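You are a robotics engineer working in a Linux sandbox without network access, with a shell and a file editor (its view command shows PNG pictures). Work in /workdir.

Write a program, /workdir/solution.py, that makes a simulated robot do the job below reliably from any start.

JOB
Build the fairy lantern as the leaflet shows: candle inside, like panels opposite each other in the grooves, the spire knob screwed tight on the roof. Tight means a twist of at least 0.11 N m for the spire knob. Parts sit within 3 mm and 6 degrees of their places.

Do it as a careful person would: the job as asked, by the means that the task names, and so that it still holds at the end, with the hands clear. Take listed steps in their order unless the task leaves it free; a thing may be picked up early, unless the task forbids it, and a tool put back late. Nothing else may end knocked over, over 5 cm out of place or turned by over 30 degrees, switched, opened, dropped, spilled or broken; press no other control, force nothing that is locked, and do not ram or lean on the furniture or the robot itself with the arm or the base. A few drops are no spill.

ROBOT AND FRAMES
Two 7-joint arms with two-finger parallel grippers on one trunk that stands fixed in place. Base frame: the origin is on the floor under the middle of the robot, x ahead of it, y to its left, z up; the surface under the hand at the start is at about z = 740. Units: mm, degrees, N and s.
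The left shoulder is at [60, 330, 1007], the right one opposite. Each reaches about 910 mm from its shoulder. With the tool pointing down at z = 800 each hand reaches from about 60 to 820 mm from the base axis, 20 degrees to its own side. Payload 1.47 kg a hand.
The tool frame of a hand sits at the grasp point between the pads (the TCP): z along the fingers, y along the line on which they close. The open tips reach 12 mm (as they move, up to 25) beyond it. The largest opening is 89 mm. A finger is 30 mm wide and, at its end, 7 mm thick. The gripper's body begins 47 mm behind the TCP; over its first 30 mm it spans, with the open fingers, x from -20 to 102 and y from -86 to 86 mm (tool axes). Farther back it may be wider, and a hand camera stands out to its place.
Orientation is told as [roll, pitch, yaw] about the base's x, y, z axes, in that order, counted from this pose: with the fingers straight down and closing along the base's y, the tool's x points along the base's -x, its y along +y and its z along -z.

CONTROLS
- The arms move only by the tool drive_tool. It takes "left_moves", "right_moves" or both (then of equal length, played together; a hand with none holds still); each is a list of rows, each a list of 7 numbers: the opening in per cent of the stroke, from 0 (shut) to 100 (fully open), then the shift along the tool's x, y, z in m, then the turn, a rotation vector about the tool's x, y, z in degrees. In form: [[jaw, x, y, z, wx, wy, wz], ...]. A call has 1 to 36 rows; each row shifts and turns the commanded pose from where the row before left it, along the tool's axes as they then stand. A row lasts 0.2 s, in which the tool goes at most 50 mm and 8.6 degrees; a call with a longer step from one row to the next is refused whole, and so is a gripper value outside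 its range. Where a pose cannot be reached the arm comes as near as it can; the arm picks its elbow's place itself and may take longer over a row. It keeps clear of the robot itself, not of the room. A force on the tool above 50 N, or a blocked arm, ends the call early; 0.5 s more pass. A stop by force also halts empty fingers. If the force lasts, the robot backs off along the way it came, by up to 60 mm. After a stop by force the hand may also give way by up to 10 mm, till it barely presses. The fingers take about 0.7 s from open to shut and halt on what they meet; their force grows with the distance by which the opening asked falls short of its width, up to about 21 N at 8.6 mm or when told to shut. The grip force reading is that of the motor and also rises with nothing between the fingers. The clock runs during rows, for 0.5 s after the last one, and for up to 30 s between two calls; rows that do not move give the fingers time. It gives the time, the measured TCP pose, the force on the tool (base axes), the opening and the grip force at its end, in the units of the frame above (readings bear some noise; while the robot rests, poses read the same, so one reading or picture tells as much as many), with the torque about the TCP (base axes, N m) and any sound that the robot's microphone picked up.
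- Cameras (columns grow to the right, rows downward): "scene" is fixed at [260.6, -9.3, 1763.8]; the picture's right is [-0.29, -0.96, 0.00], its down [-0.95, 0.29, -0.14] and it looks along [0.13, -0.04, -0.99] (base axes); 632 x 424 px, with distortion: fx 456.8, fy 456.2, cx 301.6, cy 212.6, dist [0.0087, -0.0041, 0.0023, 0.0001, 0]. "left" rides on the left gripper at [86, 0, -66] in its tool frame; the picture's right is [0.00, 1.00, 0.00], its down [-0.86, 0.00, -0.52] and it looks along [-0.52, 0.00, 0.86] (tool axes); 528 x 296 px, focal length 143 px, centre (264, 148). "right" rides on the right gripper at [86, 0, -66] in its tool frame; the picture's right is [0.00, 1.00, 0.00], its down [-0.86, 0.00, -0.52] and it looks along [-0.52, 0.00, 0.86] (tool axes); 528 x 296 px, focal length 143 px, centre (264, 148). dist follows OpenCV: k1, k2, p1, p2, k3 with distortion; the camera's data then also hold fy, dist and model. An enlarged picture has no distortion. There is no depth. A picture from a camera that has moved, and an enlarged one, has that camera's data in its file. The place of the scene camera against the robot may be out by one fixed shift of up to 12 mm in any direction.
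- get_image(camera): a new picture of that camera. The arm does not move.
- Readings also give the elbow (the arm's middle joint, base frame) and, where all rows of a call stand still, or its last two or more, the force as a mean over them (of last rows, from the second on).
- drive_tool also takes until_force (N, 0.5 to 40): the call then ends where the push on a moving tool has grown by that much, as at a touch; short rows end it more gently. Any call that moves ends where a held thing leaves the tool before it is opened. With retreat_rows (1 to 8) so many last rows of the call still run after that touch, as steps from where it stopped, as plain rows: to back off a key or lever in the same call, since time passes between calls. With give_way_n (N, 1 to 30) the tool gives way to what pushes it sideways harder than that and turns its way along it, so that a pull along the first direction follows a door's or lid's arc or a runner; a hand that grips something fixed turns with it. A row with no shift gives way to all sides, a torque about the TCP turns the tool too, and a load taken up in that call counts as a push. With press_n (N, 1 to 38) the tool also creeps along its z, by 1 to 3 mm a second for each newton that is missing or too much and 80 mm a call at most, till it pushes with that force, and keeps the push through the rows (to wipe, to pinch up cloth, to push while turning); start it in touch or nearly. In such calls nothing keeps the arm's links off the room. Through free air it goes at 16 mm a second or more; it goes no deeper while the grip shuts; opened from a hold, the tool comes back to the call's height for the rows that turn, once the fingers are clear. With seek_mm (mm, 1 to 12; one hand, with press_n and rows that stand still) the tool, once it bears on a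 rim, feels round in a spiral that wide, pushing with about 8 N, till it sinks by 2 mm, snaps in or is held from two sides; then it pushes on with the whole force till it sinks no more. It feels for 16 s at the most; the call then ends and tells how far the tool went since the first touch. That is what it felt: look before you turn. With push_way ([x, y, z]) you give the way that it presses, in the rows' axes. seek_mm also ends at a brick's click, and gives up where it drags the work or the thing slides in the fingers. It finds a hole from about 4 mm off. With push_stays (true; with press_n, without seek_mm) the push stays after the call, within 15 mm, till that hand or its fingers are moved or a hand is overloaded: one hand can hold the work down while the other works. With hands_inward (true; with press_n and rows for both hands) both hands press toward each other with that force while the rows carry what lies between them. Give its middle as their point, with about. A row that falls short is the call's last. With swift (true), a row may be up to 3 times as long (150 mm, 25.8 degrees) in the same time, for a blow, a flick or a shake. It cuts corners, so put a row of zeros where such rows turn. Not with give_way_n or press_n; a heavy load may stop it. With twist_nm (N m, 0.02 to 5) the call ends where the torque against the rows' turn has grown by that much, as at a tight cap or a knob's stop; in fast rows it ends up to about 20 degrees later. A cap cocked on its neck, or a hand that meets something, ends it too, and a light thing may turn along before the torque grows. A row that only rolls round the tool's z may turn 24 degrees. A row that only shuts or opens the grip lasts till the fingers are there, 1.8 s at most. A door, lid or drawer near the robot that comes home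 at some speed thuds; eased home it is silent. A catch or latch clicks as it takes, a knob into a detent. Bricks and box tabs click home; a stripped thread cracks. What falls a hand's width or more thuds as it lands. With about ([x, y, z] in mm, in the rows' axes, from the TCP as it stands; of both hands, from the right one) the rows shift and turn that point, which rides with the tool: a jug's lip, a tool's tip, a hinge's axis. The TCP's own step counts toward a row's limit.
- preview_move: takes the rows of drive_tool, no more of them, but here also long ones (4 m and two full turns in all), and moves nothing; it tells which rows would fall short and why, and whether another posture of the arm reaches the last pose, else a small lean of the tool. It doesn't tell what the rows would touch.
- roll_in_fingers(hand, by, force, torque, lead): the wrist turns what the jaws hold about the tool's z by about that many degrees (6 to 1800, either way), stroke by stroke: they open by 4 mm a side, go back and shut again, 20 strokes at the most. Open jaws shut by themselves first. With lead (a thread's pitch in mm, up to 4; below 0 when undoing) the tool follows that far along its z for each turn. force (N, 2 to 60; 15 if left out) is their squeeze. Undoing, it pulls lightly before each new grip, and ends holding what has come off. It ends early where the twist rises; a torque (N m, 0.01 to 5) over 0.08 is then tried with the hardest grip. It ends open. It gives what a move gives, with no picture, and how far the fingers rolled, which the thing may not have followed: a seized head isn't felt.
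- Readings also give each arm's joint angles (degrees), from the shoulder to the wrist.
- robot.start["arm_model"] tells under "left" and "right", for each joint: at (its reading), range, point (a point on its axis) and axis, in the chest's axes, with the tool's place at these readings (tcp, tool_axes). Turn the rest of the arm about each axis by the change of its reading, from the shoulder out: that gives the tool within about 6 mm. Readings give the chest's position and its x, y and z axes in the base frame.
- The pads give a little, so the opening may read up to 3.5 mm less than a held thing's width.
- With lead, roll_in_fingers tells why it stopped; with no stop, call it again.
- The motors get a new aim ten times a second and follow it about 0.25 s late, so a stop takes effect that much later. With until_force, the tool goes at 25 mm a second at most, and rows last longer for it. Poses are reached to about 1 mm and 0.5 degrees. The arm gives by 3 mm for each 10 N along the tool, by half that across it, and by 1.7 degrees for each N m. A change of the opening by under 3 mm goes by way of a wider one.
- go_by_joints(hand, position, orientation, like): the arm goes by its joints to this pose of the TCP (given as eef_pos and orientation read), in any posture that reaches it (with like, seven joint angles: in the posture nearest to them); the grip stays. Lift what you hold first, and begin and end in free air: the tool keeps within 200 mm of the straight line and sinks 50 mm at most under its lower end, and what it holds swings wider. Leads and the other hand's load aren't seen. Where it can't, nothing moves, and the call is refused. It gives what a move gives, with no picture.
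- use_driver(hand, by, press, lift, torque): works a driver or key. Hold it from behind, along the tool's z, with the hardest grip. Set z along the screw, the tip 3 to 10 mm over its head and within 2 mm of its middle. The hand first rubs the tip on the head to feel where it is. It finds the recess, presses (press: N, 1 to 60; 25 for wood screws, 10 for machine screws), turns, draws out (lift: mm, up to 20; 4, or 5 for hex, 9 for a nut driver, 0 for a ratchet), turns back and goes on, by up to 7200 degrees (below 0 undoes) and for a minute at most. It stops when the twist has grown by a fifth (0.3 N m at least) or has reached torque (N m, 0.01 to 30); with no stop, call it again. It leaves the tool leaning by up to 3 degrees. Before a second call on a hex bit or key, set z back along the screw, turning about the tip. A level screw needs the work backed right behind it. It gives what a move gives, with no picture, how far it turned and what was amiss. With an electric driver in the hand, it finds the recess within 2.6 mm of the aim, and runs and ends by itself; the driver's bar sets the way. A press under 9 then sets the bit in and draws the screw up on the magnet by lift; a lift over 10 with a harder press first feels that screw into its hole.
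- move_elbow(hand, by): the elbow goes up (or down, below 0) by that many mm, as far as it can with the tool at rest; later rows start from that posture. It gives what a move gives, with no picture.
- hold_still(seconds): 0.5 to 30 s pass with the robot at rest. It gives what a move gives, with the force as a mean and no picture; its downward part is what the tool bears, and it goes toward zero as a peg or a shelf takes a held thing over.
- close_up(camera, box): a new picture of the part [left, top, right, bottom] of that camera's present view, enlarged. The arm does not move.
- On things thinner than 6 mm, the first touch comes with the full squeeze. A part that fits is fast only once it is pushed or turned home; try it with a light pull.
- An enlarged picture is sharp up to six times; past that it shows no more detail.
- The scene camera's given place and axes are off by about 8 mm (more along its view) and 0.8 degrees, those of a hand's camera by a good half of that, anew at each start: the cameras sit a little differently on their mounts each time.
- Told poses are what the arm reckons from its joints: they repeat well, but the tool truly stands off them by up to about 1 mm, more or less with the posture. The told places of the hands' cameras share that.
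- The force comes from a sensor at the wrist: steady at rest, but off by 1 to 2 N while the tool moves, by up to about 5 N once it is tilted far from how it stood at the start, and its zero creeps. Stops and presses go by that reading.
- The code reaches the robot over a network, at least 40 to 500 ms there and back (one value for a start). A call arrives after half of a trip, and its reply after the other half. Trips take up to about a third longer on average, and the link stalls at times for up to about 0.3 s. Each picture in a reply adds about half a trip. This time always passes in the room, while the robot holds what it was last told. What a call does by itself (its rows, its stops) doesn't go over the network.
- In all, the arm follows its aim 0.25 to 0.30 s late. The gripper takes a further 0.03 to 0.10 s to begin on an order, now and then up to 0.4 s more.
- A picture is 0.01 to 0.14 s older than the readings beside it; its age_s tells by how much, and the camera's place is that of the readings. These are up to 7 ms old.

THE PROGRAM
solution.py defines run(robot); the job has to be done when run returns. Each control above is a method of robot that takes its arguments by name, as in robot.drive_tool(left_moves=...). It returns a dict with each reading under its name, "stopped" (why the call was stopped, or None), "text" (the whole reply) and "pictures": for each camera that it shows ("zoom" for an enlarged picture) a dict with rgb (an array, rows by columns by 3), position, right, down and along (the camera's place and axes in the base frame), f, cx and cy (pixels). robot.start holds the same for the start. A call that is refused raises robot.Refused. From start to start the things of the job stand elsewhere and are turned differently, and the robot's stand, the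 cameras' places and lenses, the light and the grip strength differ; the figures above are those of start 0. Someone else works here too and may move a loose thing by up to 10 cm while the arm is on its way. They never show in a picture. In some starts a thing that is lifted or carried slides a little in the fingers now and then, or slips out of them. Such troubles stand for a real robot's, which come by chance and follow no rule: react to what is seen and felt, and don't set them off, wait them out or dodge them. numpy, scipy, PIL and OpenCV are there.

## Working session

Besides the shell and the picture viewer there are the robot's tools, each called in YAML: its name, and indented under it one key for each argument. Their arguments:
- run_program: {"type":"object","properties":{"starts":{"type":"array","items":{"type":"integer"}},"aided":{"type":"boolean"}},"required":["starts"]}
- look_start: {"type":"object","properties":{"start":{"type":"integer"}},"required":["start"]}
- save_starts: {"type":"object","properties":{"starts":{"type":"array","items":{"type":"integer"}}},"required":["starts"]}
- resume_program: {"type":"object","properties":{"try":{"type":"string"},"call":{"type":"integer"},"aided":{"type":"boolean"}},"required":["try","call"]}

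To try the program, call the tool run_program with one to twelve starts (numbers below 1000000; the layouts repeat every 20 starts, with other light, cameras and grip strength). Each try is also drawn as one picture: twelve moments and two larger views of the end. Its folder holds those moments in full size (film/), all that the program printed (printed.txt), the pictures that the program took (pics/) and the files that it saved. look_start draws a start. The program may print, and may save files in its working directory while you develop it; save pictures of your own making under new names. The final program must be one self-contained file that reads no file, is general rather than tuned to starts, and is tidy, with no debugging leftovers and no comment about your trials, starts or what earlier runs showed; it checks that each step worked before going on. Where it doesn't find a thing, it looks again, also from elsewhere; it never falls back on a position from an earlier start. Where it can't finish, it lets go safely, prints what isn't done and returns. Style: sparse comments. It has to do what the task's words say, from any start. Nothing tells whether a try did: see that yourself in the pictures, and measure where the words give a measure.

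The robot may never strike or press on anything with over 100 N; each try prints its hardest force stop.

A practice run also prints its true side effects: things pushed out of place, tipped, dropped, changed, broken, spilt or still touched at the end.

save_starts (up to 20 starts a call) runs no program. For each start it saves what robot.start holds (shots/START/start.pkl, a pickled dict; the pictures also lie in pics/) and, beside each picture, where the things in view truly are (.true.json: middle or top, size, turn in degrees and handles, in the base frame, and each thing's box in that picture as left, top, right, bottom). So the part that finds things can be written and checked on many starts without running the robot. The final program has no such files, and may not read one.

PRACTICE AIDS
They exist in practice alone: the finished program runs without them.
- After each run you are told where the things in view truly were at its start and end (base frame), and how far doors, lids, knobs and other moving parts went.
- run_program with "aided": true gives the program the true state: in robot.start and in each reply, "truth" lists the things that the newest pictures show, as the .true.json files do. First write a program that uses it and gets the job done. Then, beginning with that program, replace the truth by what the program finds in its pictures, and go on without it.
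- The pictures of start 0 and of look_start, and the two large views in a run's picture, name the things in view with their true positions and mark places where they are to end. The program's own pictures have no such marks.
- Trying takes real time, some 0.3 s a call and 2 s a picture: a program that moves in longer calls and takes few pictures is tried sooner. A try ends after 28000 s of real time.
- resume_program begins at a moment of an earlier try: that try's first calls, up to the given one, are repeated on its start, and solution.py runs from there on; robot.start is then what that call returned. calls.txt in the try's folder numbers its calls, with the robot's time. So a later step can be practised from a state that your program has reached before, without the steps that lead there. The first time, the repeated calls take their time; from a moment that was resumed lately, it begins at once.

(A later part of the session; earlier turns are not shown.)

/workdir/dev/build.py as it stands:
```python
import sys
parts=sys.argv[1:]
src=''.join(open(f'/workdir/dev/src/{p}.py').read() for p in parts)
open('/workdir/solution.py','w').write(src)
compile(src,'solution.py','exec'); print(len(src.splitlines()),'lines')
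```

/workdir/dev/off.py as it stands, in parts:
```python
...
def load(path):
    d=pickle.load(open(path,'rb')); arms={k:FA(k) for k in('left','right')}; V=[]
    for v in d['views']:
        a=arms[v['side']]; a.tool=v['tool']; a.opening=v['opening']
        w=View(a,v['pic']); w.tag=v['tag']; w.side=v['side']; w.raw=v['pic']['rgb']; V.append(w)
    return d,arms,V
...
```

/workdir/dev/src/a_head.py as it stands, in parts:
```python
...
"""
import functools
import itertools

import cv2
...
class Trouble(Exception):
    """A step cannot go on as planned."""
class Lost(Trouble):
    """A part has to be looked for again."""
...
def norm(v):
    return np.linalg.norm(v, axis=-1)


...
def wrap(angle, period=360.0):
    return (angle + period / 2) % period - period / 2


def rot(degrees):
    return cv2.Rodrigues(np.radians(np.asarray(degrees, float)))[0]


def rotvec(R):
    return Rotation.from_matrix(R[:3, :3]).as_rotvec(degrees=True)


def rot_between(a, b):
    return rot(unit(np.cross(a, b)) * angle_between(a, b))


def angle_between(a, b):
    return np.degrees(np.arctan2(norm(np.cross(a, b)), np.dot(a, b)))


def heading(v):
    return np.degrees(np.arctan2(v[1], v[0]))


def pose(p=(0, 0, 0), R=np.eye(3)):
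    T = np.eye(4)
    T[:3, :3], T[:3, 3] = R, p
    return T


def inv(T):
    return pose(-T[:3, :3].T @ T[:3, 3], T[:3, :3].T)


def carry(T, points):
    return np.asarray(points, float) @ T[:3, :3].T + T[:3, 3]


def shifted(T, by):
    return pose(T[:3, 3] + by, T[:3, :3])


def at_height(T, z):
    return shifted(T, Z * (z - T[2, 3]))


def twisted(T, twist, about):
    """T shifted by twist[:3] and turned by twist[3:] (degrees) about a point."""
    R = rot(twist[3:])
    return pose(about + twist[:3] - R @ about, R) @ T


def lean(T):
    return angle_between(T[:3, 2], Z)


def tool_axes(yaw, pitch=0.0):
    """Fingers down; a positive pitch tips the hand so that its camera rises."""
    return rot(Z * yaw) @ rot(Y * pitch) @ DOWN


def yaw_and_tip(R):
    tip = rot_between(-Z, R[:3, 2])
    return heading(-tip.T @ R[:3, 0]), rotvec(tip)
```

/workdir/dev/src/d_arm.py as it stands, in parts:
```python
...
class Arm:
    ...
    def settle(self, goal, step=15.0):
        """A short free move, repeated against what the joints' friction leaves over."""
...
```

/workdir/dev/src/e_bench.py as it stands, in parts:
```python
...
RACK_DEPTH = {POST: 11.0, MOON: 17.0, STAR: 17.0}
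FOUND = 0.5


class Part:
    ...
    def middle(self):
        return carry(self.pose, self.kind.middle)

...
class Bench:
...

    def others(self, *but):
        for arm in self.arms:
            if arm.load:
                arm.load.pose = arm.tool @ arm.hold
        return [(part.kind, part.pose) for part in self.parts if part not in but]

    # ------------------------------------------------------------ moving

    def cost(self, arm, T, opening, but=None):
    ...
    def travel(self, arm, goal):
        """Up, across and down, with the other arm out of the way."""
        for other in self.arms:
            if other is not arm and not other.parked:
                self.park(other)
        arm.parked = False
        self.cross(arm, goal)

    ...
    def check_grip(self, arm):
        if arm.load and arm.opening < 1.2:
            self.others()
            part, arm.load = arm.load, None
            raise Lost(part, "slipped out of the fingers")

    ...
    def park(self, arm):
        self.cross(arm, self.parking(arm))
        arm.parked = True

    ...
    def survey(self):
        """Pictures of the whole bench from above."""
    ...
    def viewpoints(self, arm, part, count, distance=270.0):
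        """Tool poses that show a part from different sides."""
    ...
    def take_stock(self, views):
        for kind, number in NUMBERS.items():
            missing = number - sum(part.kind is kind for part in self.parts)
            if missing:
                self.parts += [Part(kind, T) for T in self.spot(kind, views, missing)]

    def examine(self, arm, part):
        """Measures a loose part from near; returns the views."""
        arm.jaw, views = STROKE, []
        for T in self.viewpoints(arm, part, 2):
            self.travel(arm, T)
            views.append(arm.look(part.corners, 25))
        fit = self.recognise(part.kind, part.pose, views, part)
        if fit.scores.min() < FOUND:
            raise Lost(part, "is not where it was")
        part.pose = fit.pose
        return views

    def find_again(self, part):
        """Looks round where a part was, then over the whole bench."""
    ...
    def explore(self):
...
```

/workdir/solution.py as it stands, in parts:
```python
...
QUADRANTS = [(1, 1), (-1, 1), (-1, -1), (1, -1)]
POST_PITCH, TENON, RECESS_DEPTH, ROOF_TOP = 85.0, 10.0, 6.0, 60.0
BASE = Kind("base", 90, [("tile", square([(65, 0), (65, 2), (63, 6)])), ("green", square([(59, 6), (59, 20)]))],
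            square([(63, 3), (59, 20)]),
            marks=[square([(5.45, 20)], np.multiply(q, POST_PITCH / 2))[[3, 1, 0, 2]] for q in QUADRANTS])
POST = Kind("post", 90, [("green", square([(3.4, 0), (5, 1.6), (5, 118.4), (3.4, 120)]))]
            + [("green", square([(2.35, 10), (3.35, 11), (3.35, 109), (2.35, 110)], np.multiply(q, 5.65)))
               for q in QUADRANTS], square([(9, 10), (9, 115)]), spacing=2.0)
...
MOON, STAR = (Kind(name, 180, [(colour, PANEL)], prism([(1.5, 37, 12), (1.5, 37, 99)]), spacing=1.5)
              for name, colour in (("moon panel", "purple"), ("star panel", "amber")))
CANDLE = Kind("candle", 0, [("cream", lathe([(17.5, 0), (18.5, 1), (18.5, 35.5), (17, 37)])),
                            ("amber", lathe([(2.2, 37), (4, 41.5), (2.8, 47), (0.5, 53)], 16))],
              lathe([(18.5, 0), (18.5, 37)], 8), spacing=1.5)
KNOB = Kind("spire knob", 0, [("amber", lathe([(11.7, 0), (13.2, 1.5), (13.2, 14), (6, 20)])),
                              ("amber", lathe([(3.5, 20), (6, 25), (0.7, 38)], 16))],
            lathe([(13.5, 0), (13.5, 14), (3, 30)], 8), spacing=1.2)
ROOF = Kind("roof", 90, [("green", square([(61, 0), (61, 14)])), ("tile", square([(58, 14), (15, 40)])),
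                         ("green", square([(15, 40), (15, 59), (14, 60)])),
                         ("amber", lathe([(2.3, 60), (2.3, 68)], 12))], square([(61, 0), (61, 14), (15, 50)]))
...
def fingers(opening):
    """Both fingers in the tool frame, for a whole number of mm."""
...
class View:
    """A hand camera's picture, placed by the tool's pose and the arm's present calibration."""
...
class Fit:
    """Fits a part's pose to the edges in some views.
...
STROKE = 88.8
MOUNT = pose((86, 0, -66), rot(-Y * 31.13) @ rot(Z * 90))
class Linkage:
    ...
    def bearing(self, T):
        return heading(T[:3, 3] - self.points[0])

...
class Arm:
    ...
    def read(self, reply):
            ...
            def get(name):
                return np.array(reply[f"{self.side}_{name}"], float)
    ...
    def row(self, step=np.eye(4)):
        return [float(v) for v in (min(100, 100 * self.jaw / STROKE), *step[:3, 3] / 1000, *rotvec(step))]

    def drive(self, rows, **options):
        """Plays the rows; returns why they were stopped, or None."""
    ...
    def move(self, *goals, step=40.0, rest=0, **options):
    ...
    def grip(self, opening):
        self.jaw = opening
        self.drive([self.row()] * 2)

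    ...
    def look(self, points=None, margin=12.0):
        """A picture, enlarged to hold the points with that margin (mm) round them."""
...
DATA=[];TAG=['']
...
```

```bash
cd /workdir; cat > dev/src/f_job.py <<'EOF'


# ---------------------------------------------------------------- the job

# The places on the base, in the leaflet's order.
STEPS = {
    CANDLE: [pose(Z * (BASE.height - RECESS_DEPTH))],
    POST: [pose((*q * POST_PITCH / 2, BASE.height - TENON)) for q in QUADRANTS],
    MOON: [pose((side * POST_PITCH / 2, 0, BASE.height)) for side in (1, -1)],
    STAR: [pose((0, side * POST_PITCH / 2, BASE.height), rot(Z * 90)) for side in (1, -1)],
    ROOF: [pose(Z * POST.height)],
    KNOB: [pose(Z * (POST.height + ROOF_TOP))],
}

# A part is gripped at `height` on its axis, `depth` beyond the TCP; it meets its place `entry` mm above it.
Handling = collections.namedtuple("Handling", "height depth width entry")
HANDLING = {
    CANDLE: Handling(22, 14, 37, RECESS_DEPTH),
    POST: Handling(88, 10, 18, TENON),
    MOON: Handling(84, 10, 3.2, 110),
    STAR: Handling(84, 10, 3.2, 110),
    ROOF: Handling(50, 16, 30, TENON),
    KNOB: Handling(7.5, 19, 27, 8),
}
STANDOFF = pose(-Z * 70)
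THREAD, LEAD, TIGHT = 6.0, 1.0, 0.165

Plan = collections.namedtuple("Plan", "cost arm part grasp place")


def turns(kind):
    return [pose(R=rot(Z * angle)) for angle in range(0, 360, kind.symmetry or 30)]


def grasp_of(kind, pitch):
    """The tool's pose in the part's frame."""
    R = tool_axes(90 if kind.symmetry else 0, pitch)
    return pose(Z * HANDLING[kind].height - HANDLING[kind].depth * R[:, 2], R)


def squared(part):
    """A part's pose; that of a round one is turned so that its y axis is level."""
    if part.kind.symmetry:
        return part.pose
    axis = part.pose[:3, 2] if lean(part.pose) > 8 else Z
    return pose(part.middle - axis * part.kind.middle[2], rot_between(Z, axis) @ rot(Z * heading(axis)))


def misplacement(kind, T, place):
    """How far a pose is from a place, in mm at its middle and in degrees."""
    between = inv(place) @ T
    yaw = wrap(heading(between[:3, 0]), kind.symmetry) if kind.symmetry else 0.0
    return norm(carry(between, kind.middle) - kind.middle), np.hypot(lean(between), yaw)


class Job(Bench):

    def vacant(self, kind):
        return [place for place in STEPS[kind] if not any(part.place is place for part in self.parts)]

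    def loose(self, kind):
        return [part for part in self.parts if part.kind is kind and part.place is None]

    # ------------------------------------------------------------ planning

    def pick_cost(self, arm, part, T):
        opening = HANDLING[part.kind].width + 20
        cost = self.cost(arm, T, opening, part) + 40 * abs(T[2, 1])
        return cost + (cost < 1000 and 0.3 * self.cost(arm, T @ STANDOFF, opening, part))

    def put_cost(self, arm, part, T):
        handling = HANDLING[part.kind]
        above = shifted(T, Z * (handling.entry + 12))
        return (self.cost(arm, above, handling.width + 20, part)
                + 0.3 * self.cost(arm, shifted(T, Z * 12) @ STANDOFF, handling.width + 20, part))

    def plan(self, parts, places):
        """The easiest way to fill the hardest of the places."""
        kind, best = parts[0].kind, [Plan(1000, None, None, None, None)] * len(places)
        for pitch in (0, 15, -15, 30, -30, 50, -50, 70):
            penalty = abs(pitch) / 3 + 15 * (kind is KNOB and pitch != 0)
            if all(plan.cost < penalty + 3 for plan in best):
                break
            grasps = [turn @ grasp_of(kind, pitch) for turn in turns(kind)]
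            for arm in self.arms:
                picks = [(self.pick_cost(arm, part, squared(part) @ grasp), part, grasp)
                         for part in parts for grasp in grasps]
                cost, part, grasp = min(picks, key=lambda pick: pick[0])
                for k, place in enumerate(places if cost < 1000 else ()):
                    put = min(self.put_cost(arm, part, self.base.pose @ place @ other) for other in grasps)
                    if cost + put + penalty + arm.parked < best[k].cost:
                        best[k] = Plan(cost + put + penalty + arm.parked, arm, part, grasp, place)
        hardest = max(best, key=lambda plan: plan.cost)
        if hardest.arm is None:
            raise Trouble(f"no hand can take a {kind.name} to its place")
        return hardest

    # ------------------------------------------------------------ picking

    def fetch(self, kind):
        """Picks up a loose part; returns the plan that was followed."""
        if not self.loose(kind):
            self.take_stock(self.survey())
        if not self.loose(kind):
            raise Trouble(f"a {kind.name} is nowhere to be seen")
        plan = self.plan(self.loose(kind), self.vacant(kind))
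        views = self.examine(plan.arm, plan.part)
        plan = self.plan([plan.part], [plan.place])
        self.pick(plan.arm, plan.part, plan.grasp, views)
        return plan

    def pick(self, arm, part, grasp, views):
        kind, width = part.kind, HANDLING[part.kind].width
        part.pose, arm.jaw = squared(part), width + 20
        self.travel(arm, part.pose @ grasp @ STANDOFF)
        fit = Fit(kind, part.pose, views + [arm.look(part.corners)], [2, 2, 2, 2, 2, 2 if kind.symmetry else 1e-3],
                  others=self.others(part), sunk=RACK_DEPTH.get(kind, 0), spread=1.5)
        if fit.scores[-1] < GLIMPSED:
            raise Lost(part, "is not where it was")
        part.pose = fit.pose
        goal = part.pose @ grasp
        if arm.move(goal, step=10, until_force=6) or arm.settle(goal):
            arm.move(arm.aim @ STANDOFF, step=15)
            raise Lost(part, "was in the fingers' way")
        arm.grip(0)
        if not width - 2.2 < arm.opening < width + 2:
            self.let_go(arm, arm.opening)
            raise Lost(part, "was not gripped well")
        error = inv(arm.tool) @ goal
        arm.load, arm.hold = part, pose(error[:3, 3] * (1, 0, 1), rot(rotvec(error) * Y)) @ inv(grasp)
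        arm.move(shifted(arm.aim, 30 * (part.pose[:3, 2] if lean(part.pose) < 8 else Z)), step=8)
        self.check_grip(arm)

    def let_go(self, arm, width):
        self.others()
        arm.load = None
        arm.grip(min(STROKE, width + 20))
        arm.move(arm.aim @ STANDOFF, step=15)

    # ------------------------------------------------------------ putting

    def track_base(self, views):
        fit = Fit(BASE, self.base.pose, views, [3, 3, 0.5, 0.01, 0.01, 3], others=self.others(self.base), spread=3)
        if fit.score < GLIMPSED:
            raise Lost(self.base, "is not where it was")
        self.base.pose = fit.pose

    def track_load(self, arm, view):
        """Sees whether the part has slid in the fingers."""
        part = arm.load
        options = dict(frame=arm.tool @ pose(Z * HANDLING[part.kind].depth), others=self.others(part))
        held = Fit(part.kind, part.pose, [view], [0.4, 0.2, 0.4, 0.2, 0.4, 0.2], spread=1.0, **options)
        slid = best_fit(part.kind, [part.pose], [view], [5, 0.2, 8, 0.2, 8, 0.2], **options)
        arm.hold = inv(arm.tool) @ (slid if slid.score > held.score + 0.08 else held).pose

    def put(self, arm, place):
        """Lowers the held part into its place and keeps hold of it."""
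        part, entry = arm.load, HANDLING[arm.load.kind].entry
        if part.kind is KNOB:
            yaw = self.stroke_start(arm) - yaw_and_tip(self.base.pose @ place @ inv(arm.hold))[0]
            turned = place @ pose(R=rot(Z * yaw))
        else:
            turned = min((place @ turn for turn in turns(part.kind)),
                         key=lambda T: self.put_cost(arm, part, self.base.pose @ T @ inv(arm.hold)))

        def goal(height):
            return shifted(self.base.pose @ turned @ inv(arm.hold), Z * height)

        seat = THREAD if part.kind is KNOB else 0.0
        self.travel(arm, goal(entry + 12))
        for _ in range(3):
            self.others()
            view = arm.look(np.vstack([part.corners, self.base.corners]))
            self.track_load(arm, view)
            self.track_base([view])
            arm.settle(goal(entry + 4))
            arm.move(goal(seat - 4), step=5, until_force=5)
            self.check_grip(arm)
            if arm.tool[2, 3] < goal(seat + 2.5)[2, 3]:
                return
            arm.move(at_height(arm.aim, goal(entry + 12)[2, 3]), step=10, rest=3)
        raise Trouble(f"a {part.kind.name} does not go into its place")

    def inspect(self, arm, part, place):
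        """Counts a part as built in only once it is seen in its place."""
        part.pose = self.base.pose @ place
        views = self.look_round(arm, part, self.base.corners)
        self.track_base(views)
        freedom = [3, 3, 5, 4, 4, 4 if part.kind.symmetry else 1e-3]
        sunk = max(0.0, BASE.height - place[2, 3])
        fit = best_fit(part.kind, [self.base.pose @ place], views, freedom, others=self.others(part), sunk=sunk)
        if fit.score < FOUND:
            raise Lost(part, "is not in its place")
        part.pose = fit.pose
        distance, angle = misplacement(part.kind, fit.pose, self.base.pose @ place)
        if distance > 2.8 or angle > 5.5:
            raise Trouble(f"a {part.kind.name} sits {distance:.1f} mm and {angle:.1f} degrees off")
        part.place = place

    def stand_up(self, arm):
        """Sets the held part down on a free spot of the board."""
        part = arm.load
        spots = [self.base.pose @ pose((x, y, 0)) @ turn @ inv(arm.hold)
                 for x in (-80, 0, 80) for y in (-150, -230) for turn in turns(part.kind)]
        goal = min(spots, key=lambda T: self.put_cost(arm, part, T))
        self.travel(arm, shifted(goal, Z * 20))
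        arm.move(shifted(goal, -Z * 6), step=5, until_force=4)
        self.let_go(arm, arm.opening)

    # ------------------------------------------------------------ screwing

    def stroke_start(self, arm):
        return arm.linkage.bearing(self.base.pose) + 150 + 180 * arm.outward

    def screw(self, arm):
        """Turns the knob down, stroke by stroke, until it is tight."""
        knob, grasp = arm.load, inv(arm.hold)
        seat = (self.base.pose @ STEPS[KNOB][0])[:3, 3]
        height, axis = (arm.tool @ arm.hold)[2, 3] - 0.3, seat[:2]

        def at(yaw, z):
            T = pose((*axis, z)) @ grasp
            return twisted(T, np.r_[0, 0, 0, Z * (yaw - yaw_and_tip(T)[0])], np.r_[axis, 0])

        start = self.stroke_start(arm)
        for _ in range(12):
            zero, lower = arm.moment[2], max(height - LEAD * 300 / 360, seat[2] - 1)
            path = [at(start - turn, height + (lower - height) * turn / 300) for turn in range(0, 301, 20)]
            if arm.move(*path, twist_nm=0.05):
                for _ in range(15):
                    arm.drive([arm.row()] * 2)
                    if arm.moment[2] - zero > TIGHT:
                        arm.move(arm.aim @ pose(R=rot(-Z * 6)))
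                        self.let_go(arm, arm.opening)
                        return
                    if not 20 < (start - yaw_and_tip(arm.aim)[0] + 30) % 360 < 340:
                        break
                    arm.move(arm.aim @ pose(R=rot(Z * 4)))
            self.check_grip(arm)
            height, grasp = lower, grasp_of(KNOB, 0)
            arm.grip(HANDLING[KNOB].width + 14)
            arm.move(at(start, height))
            arm.settle(at(start, height))
            arm.grip(0)
        self.let_go(arm, arm.opening)
        raise Lost(knob, "does not get tight")

    # ------------------------------------------------------------ the whole

    def step(self, kind):
        if not any(arm.load for arm in self.arms):
            self.current = self.fetch(kind)
        _, arm, part, _, place = self.current
        if kind is KNOB and angle_between(arm.hold[:3, 2], -Z) > 6:
            self.stand_up(arm)
            return
        self.put(arm, place)
        if kind is KNOB:
            self.screw(arm)
        else:
            self.let_go(arm, arm.opening)
        self.inspect(arm, part, place)

    def build(self):
        self.explore()
        for kind in STEPS:
            setbacks, missing = 0, None
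            while self.vacant(kind):
                try:
                    if missing:
                        part, missing = missing, None
                        self.find_again(part)
                    self.step(kind)
                except Trouble as trouble:
                    setbacks += 1
                    if setbacks > 5:
                        raise
                    print(f"Trying again: {trouble}.")
                    missing = trouble.part if isinstance(trouble, Lost) else None

    def finish(self):
        for arm in self.arms:
            if arm.load:
                self.stand_up(arm)
            if not arm.parked:
                self.park(arm)


def run(robot):
    job = Job(robot)
    try:
        job.build()
        print("The lantern is built.")
    except Trouble as trouble:
        undone = ", ".join(kind.name for kind in STEPS if job.vacant(kind))
        print(f"Stopped, as {trouble}. Not done: {undone}.")
    job.finish()
EOF
python3 - <<'EOF'
import re
p='/workdir/dev/src/a_head.py'; s=open(p).read()
s=s.replace("import functools\nimport itertools\n","import collections\nimport functools\n"); open(p,'w').write(s)
p='/workdir/dev/src/e_bench.py'; s=open(p).read()
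s=s.replace("FOUND = 0.5\n","FOUND, GLIMPSED = 0.5, 0.3\n")
s=s.replace('''    def others(self, *but):
        for arm in self.arms:
            if arm.load:
                arm.load.pose = arm.tool @ arm.hold
''','''    def others(self, *but):
        for arm in self.arms:
            if arm.load:
                arm.load.pose = arm.tool @ arm.hold
        for part in self.parts:
            if part.place is not None:
                part.pose = self.base.pose @ part.place
''')
s=s.replace('''    def examine(self, arm, part):
        """Measures a loose part from near; returns the views."""
        arm.jaw, views = STROKE, []
        for T in self.viewpoints(arm, part, 2):
            self.travel(arm, T)
            views.append(arm.look(part.corners, 25))
''','''    def look_round(self, arm, part, also=np.empty((0, 3))):
        arm.jaw, views = STROKE, []
        for T in self.viewpoints(arm, part, 2):
            self.travel(arm, T)
            views.append(arm.look(np.vstack([part.corners, also]), 20))
        return views

    def examine(self, arm, part):
        """Measures a loose part from near; returns the views."""
        views = self.look_round(arm, part)
''')
open(p,'w').write(s)
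EOF
cat > dev/src/z_debug.py <<'EOF'


# ================================================================ DEBUG TAIL
import pickle, time, traceback, sys
np.set_printoptions(precision=1, suppress=True, linewidth=200)
LOG = []; DATA = []; STATE = dict(t=0, calls=0, truth=[], tag='', job=None)
def log(*a):
    LOG.append(f"[{STATE['calls']:3d} {STATE['t']:5.0f}] " + ' '.join(str(x) for x in a))
class Spy:
    def __init__(s, r): s._r = r; s.start = r.start; s.Refused = r.Refused
    def __getattr__(s, name):
        f = getattr(s._r, name)
        def g(**k):
            STATE['calls'] += 1
            try: r = f(**k)
            except s._r.Refused as e:
                log('REFUSED', name, str(e)[:300]); raise
            STATE['t'] = r.get('t', STATE['t'])
            if r.get('truth') is not None and r.get('pictures'): STATE['truth'] = r['truth']
            if r.get('stopped') and 'as much as was asked' not in r['stopped']: log('STOP', name, r['stopped'][:200])
            snd = [l for l in r['text'].split('\n') if 'sound' in l.lower() or 'heard' in l.lower()]
            if snd: log('SOUND', snd)
            return r
        return g
_vi = View.__init__
def _init(s, arm, pic):
    _vi(s, arm, pic); s.idx = len(DATA); s.truth = STATE['truth']
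    j = STATE['job']; j.others()
    DATA.append(dict(side=arm.side, tool=arm.tool, pic={k: pic[k] for k in ('f', 'cx', 'cy')} | dict(png=cv2.imencode('.png', pic['rgb'])[1]), opening=arm.opening, tag=STATE['tag'],
                     mount=arm.mount.copy(), balance=arm.balance.copy(), truth=STATE['truth'], hold=arm.hold if arm.load else None,
                     parts=[(p.kind.name, p.pose.copy(), p.place is not None, p is arm.load) for p in j.parts]))
View.__init__ = _init
def vs_truth(kind, T):
    c = carry(T, kind.middle); best = None
    for t in STATE['truth'] or []:
        if kind.name.split()[0] in t['name'] and 'centre' in t:
            d = c - t['centre']
            if best is None or norm(d) < norm(best[0]): best = (d, t)
    return '' if best is None else f"| est-true {best[0]} tilt {best[1]['tilt']} yaw {best[1]['yaw']}"
def desc(kind, T): return f"{carry(T, kind.middle)} lean {lean(T):.1f} yaw {heading(T[:3, 0]):.1f} {vs_truth(kind, T)}"
def tooldesc(a): return f"{a.side} tcp {a.tool[:3, 3]} yaw {yaw_and_tip(a.tool)[0]:.0f} tip {yaw_and_tip(a.tool)[1][:2]} w {a.opening} F {a.force} Mz {a.moment[2]} J {a.joints.round().astype(int)}"
def wrap_method(cls, name, after=None, tag=False):
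    f = getattr(cls, name)
    def g(s, *a, **k):
        old = STATE['tag']
        if tag: STATE['tag'] = name
        c0 = time.process_time()
        try: r = f(s, *a, **k)
        except Trouble as e:
            if not getattr(e, 'logged', 0): log('TROUBLE in', name, ':', e); e.logged = 1
            raise
        finally: STATE['tag'] = old
        if after:
            m = after(s, r, *a, **k)
            if m: log(name, m, f'cpu {time.process_time() - c0:.1f}' if time.process_time() - c0 > 3 else '')
        return r
    setattr(cls, name, g)
def fitlog(f, kind, views):
    log('   fit', kind.name, 'views', [v.idx for v in views], 'sc', f'{f.score:.2f}', np.round(f.scores * 100).astype(int), f'seen {f.seen:.0f} moved', f.moved, desc(kind, f.pose))
DEPTH = [0]
_fi = Fit.__init__
def _finit(s, kind, guess, views, *a, **k):
    _fi(s, kind, guess, views, *a, **k)
    if not DEPTH[0]: fitlog(s, kind, views)
Fit.__init__ = _finit
_bf = best_fit
def best_fit(kind, guesses, views, *a, **k):
    DEPTH[0] += 1
    try: f = _bf(kind, guesses, views, *a, **k)
    finally: DEPTH[0] -= 1
    if len(views) < 4 and STATE['tag'] != 'take_stock': fitlog(f, kind, views)
    return f
wrap_method(Job, 'plan', lambda s, p, *a: f"{p.part.kind.name} cost {p.cost:.1f} {p.arm.side} at {p.part.middle} pitch {angle_between(p.grasp[:3, 2], -Z):.0f} -> {p.place[:3, 3]}")
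wrap_method(Job, 'take_stock', lambda s, r, *a: ''.join(f"\n      {p.kind.name} {p.middle} lean {lean(p.pose):.0f}" for p in s.parts), True)
wrap_method(Job, 'calibrate', lambda s, r, arm, *a: f"{arm.side} {(inv(MOUNT) @ arm.mount)[:3, 3]} {rotvec(inv(MOUNT) @ arm.mount)} bal {arm.balance.round(2).tolist()}", True)
wrap_method(Job, 'pick', lambda s, r, arm, *a: tooldesc(arm), True)
wrap_method(Job, 'put', lambda s, r, arm, place: f"dz {(arm.tool @ arm.hold)[2, 3] - (s.base.pose @ place)[2, 3]:.1f} " + tooldesc(arm), True)
wrap_method(Job, 'inspect', lambda s, r, arm, part, place: 'ok', True)
wrap_method(Job, 'find_again', lambda s, r, part: desc(part.kind, part.pose), True)
for n in ('examine', 'survey', 'screw', 'stand_up', 'cross'): wrap_method(Job, n, None, n != 'cross')
wrap_method(Arm, 'swing', lambda s, r, *a: tooldesc(s))
_dr = Arm.drive
def _drive(s, rows, **o):
    r = _dr(s, rows, **o)
    if (o and STATE['tag'] != 'pick') or STATE['tag'] == 'screw' or (o and r): log('   drive', len(rows), o, 'STOPPED' if r else '', tooldesc(s))
    return r
Arm.drive = _drive
wrap_method(Arm, 'tuck_elbow', lambda s, r: abs(s.elbow[1]) > 420 and f'elbow {s.elbow} ' + tooldesc(s))
_ji = Job.__init__
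def _jinit(s, robot): STATE['job'] = s; _ji(s, robot)
Job.__init__ = _jinit
_run = run
def run(robot):
    try: _run(Spy(robot))
    except Exception:
        log(traceback.format_exc()); print(traceback.format_exc()[-700:])
    print(f"t {STATE['t']:.0f} calls {STATE['calls']} cpu {time.process_time():.0f}")
    open('log.txt', 'w').write('\n'.join(LOG) + '\n')
    pickle.dump(DATA, open('views.pkl', 'wb'))
EOF
cat > dev/mk.sh <<'EOF'
cd /workdir; python3 dev/build.py a_head b_shapes c_vision d_arm e_bench f_job $@
EOF
sh dev/mk.sh z_debug; python3 -c "
import runpy; d=runpy.run_path('solution.py'); print('ok')"
```

```text
1308 lines
ok
```

run_program:
  starts: [0]
  aided: true

```text
start 0: the program ran to its end; ended at 694 s after 331 calls; force stops 0; side effects: none; picture: runs/010_start0/film.png
truly, at the start (base frame, mm): electric candle middle [289.0, -199.0, 777.0], turned -52.0 degrees; grooved post middle [330.0, 145.0, 813.0], turned -90.0 degrees; grooved post middle [400.0, 145.0, 813.0], turned -90.0 degrees; grooved post middle [470.0, 145.0, 813.0], turned -90.0 degrees; grooved post middle [540.0, 145.0, 813.0], turned -90.0 degrees; moon panel middle [327.0, 247.0, 803.0], turned -90.0 degrees; star panel middle [397.0, 247.0, 803.0], turned -90.0 degrees; moon panel middle [537.0, 247.0, 803.0], turned -90.0 degrees; star panel middle [467.0, 247.0, 803.0], turned -90.0 degrees; lantern roof middle [531.0, -205.0, 785.0], turned 75.0 degrees; spire knob middle [475.0, -333.0, 770.0], turned -38.0 degrees; lantern base middle [445.0, -15.0, 761.0], turned -90.0 degrees; lantern project board middle [435.0, -15.0, 754.0], turned -90.0 degrees; lantern leaflet middle [774.0, 68.0, 873.0], turned -82.0 degrees; purple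 t-shirt middle [625.0, 494.0, 775.0], its own corners (two of the hem, then the upper outer ends) [[668.0, 494.0, 745.0], [625.0, 510.0, 745.0], [576.0, 574.0, 745.0], [635.0, 388.0, 747.0]], the middle of its top edge [574.0, 470.0, 745.0], 20% lying open
truly, at the end (base frame, mm): electric candle middle [444.0, -15.0, 791.0], turned -173.0 degrees; grooved post middle [488.0, 91.0, 776.0], turned 180.0 degrees; grooved post middle [402.0, 28.0, 821.0], turned 0.0 degrees; grooved post middle [402.0, -58.0, 821.0], turned -3.0 degrees; grooved post middle [488.0, -58.0, 821.0], turned 91.0 degrees; moon panel middle [498.0, -8.0, 778.0], turned -85.0 degrees; star panel middle [396.0, 247.0, 803.0], turned -90.0 degrees; moon panel middle [403.0, -14.0, 820.0], turned -90.0 degrees; star panel middle [466.0, 247.0, 803.0], turned -90.0 degrees; lantern roof middle [531.0, -205.0, 785.0], turned 75.0 degrees; spire knob middle [475.0, -333.0, 770.0], turned -38.0 degrees; green t-shirt middle [616.0, -524.0, 775.0], its own corners (two of the hem, then the upper outer ends) [[572.0, -524.0, 745.0], [615.0, -540.0, 745.0], [664.0, -604.0, 745.0], [605.0, -418.0, 747.0]], the middle of its top edge [666.0, -499.0, 745.0], 20% lying open; shirt basket middle [620.0, -520.0, 765.0], turned -90.0 degrees; purple t-shirt middle [625.0, 494.0, 775.0], its own corners (two of the hem, then the upper outer ends) [[668.0, 494.0, 745.0], [625.0, 510.0, 745.0], [576.0, 574.0, 745.0], [635.0, 388.0, 747.0]], the middle of its top edge [574.0, 470.0, 745.0], 20% lying open; shirt basket middle [620.0, 490.0, 765.0], turned -90.0 degrees
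Trying again: a moon panel does not go into its place.
Trying again: a moon panel does not go into its place.
Trying again: a moon panel does not go into its place.
Trying again: a moon panel is not in its place.
Trying again: a moon panel is nowhere to be seen.
Stopped, as a moon panel is nowhere to be seen. Not done: moon panel, star panel, roof, spire knob.
t 694 calls 331 cpu 42
```

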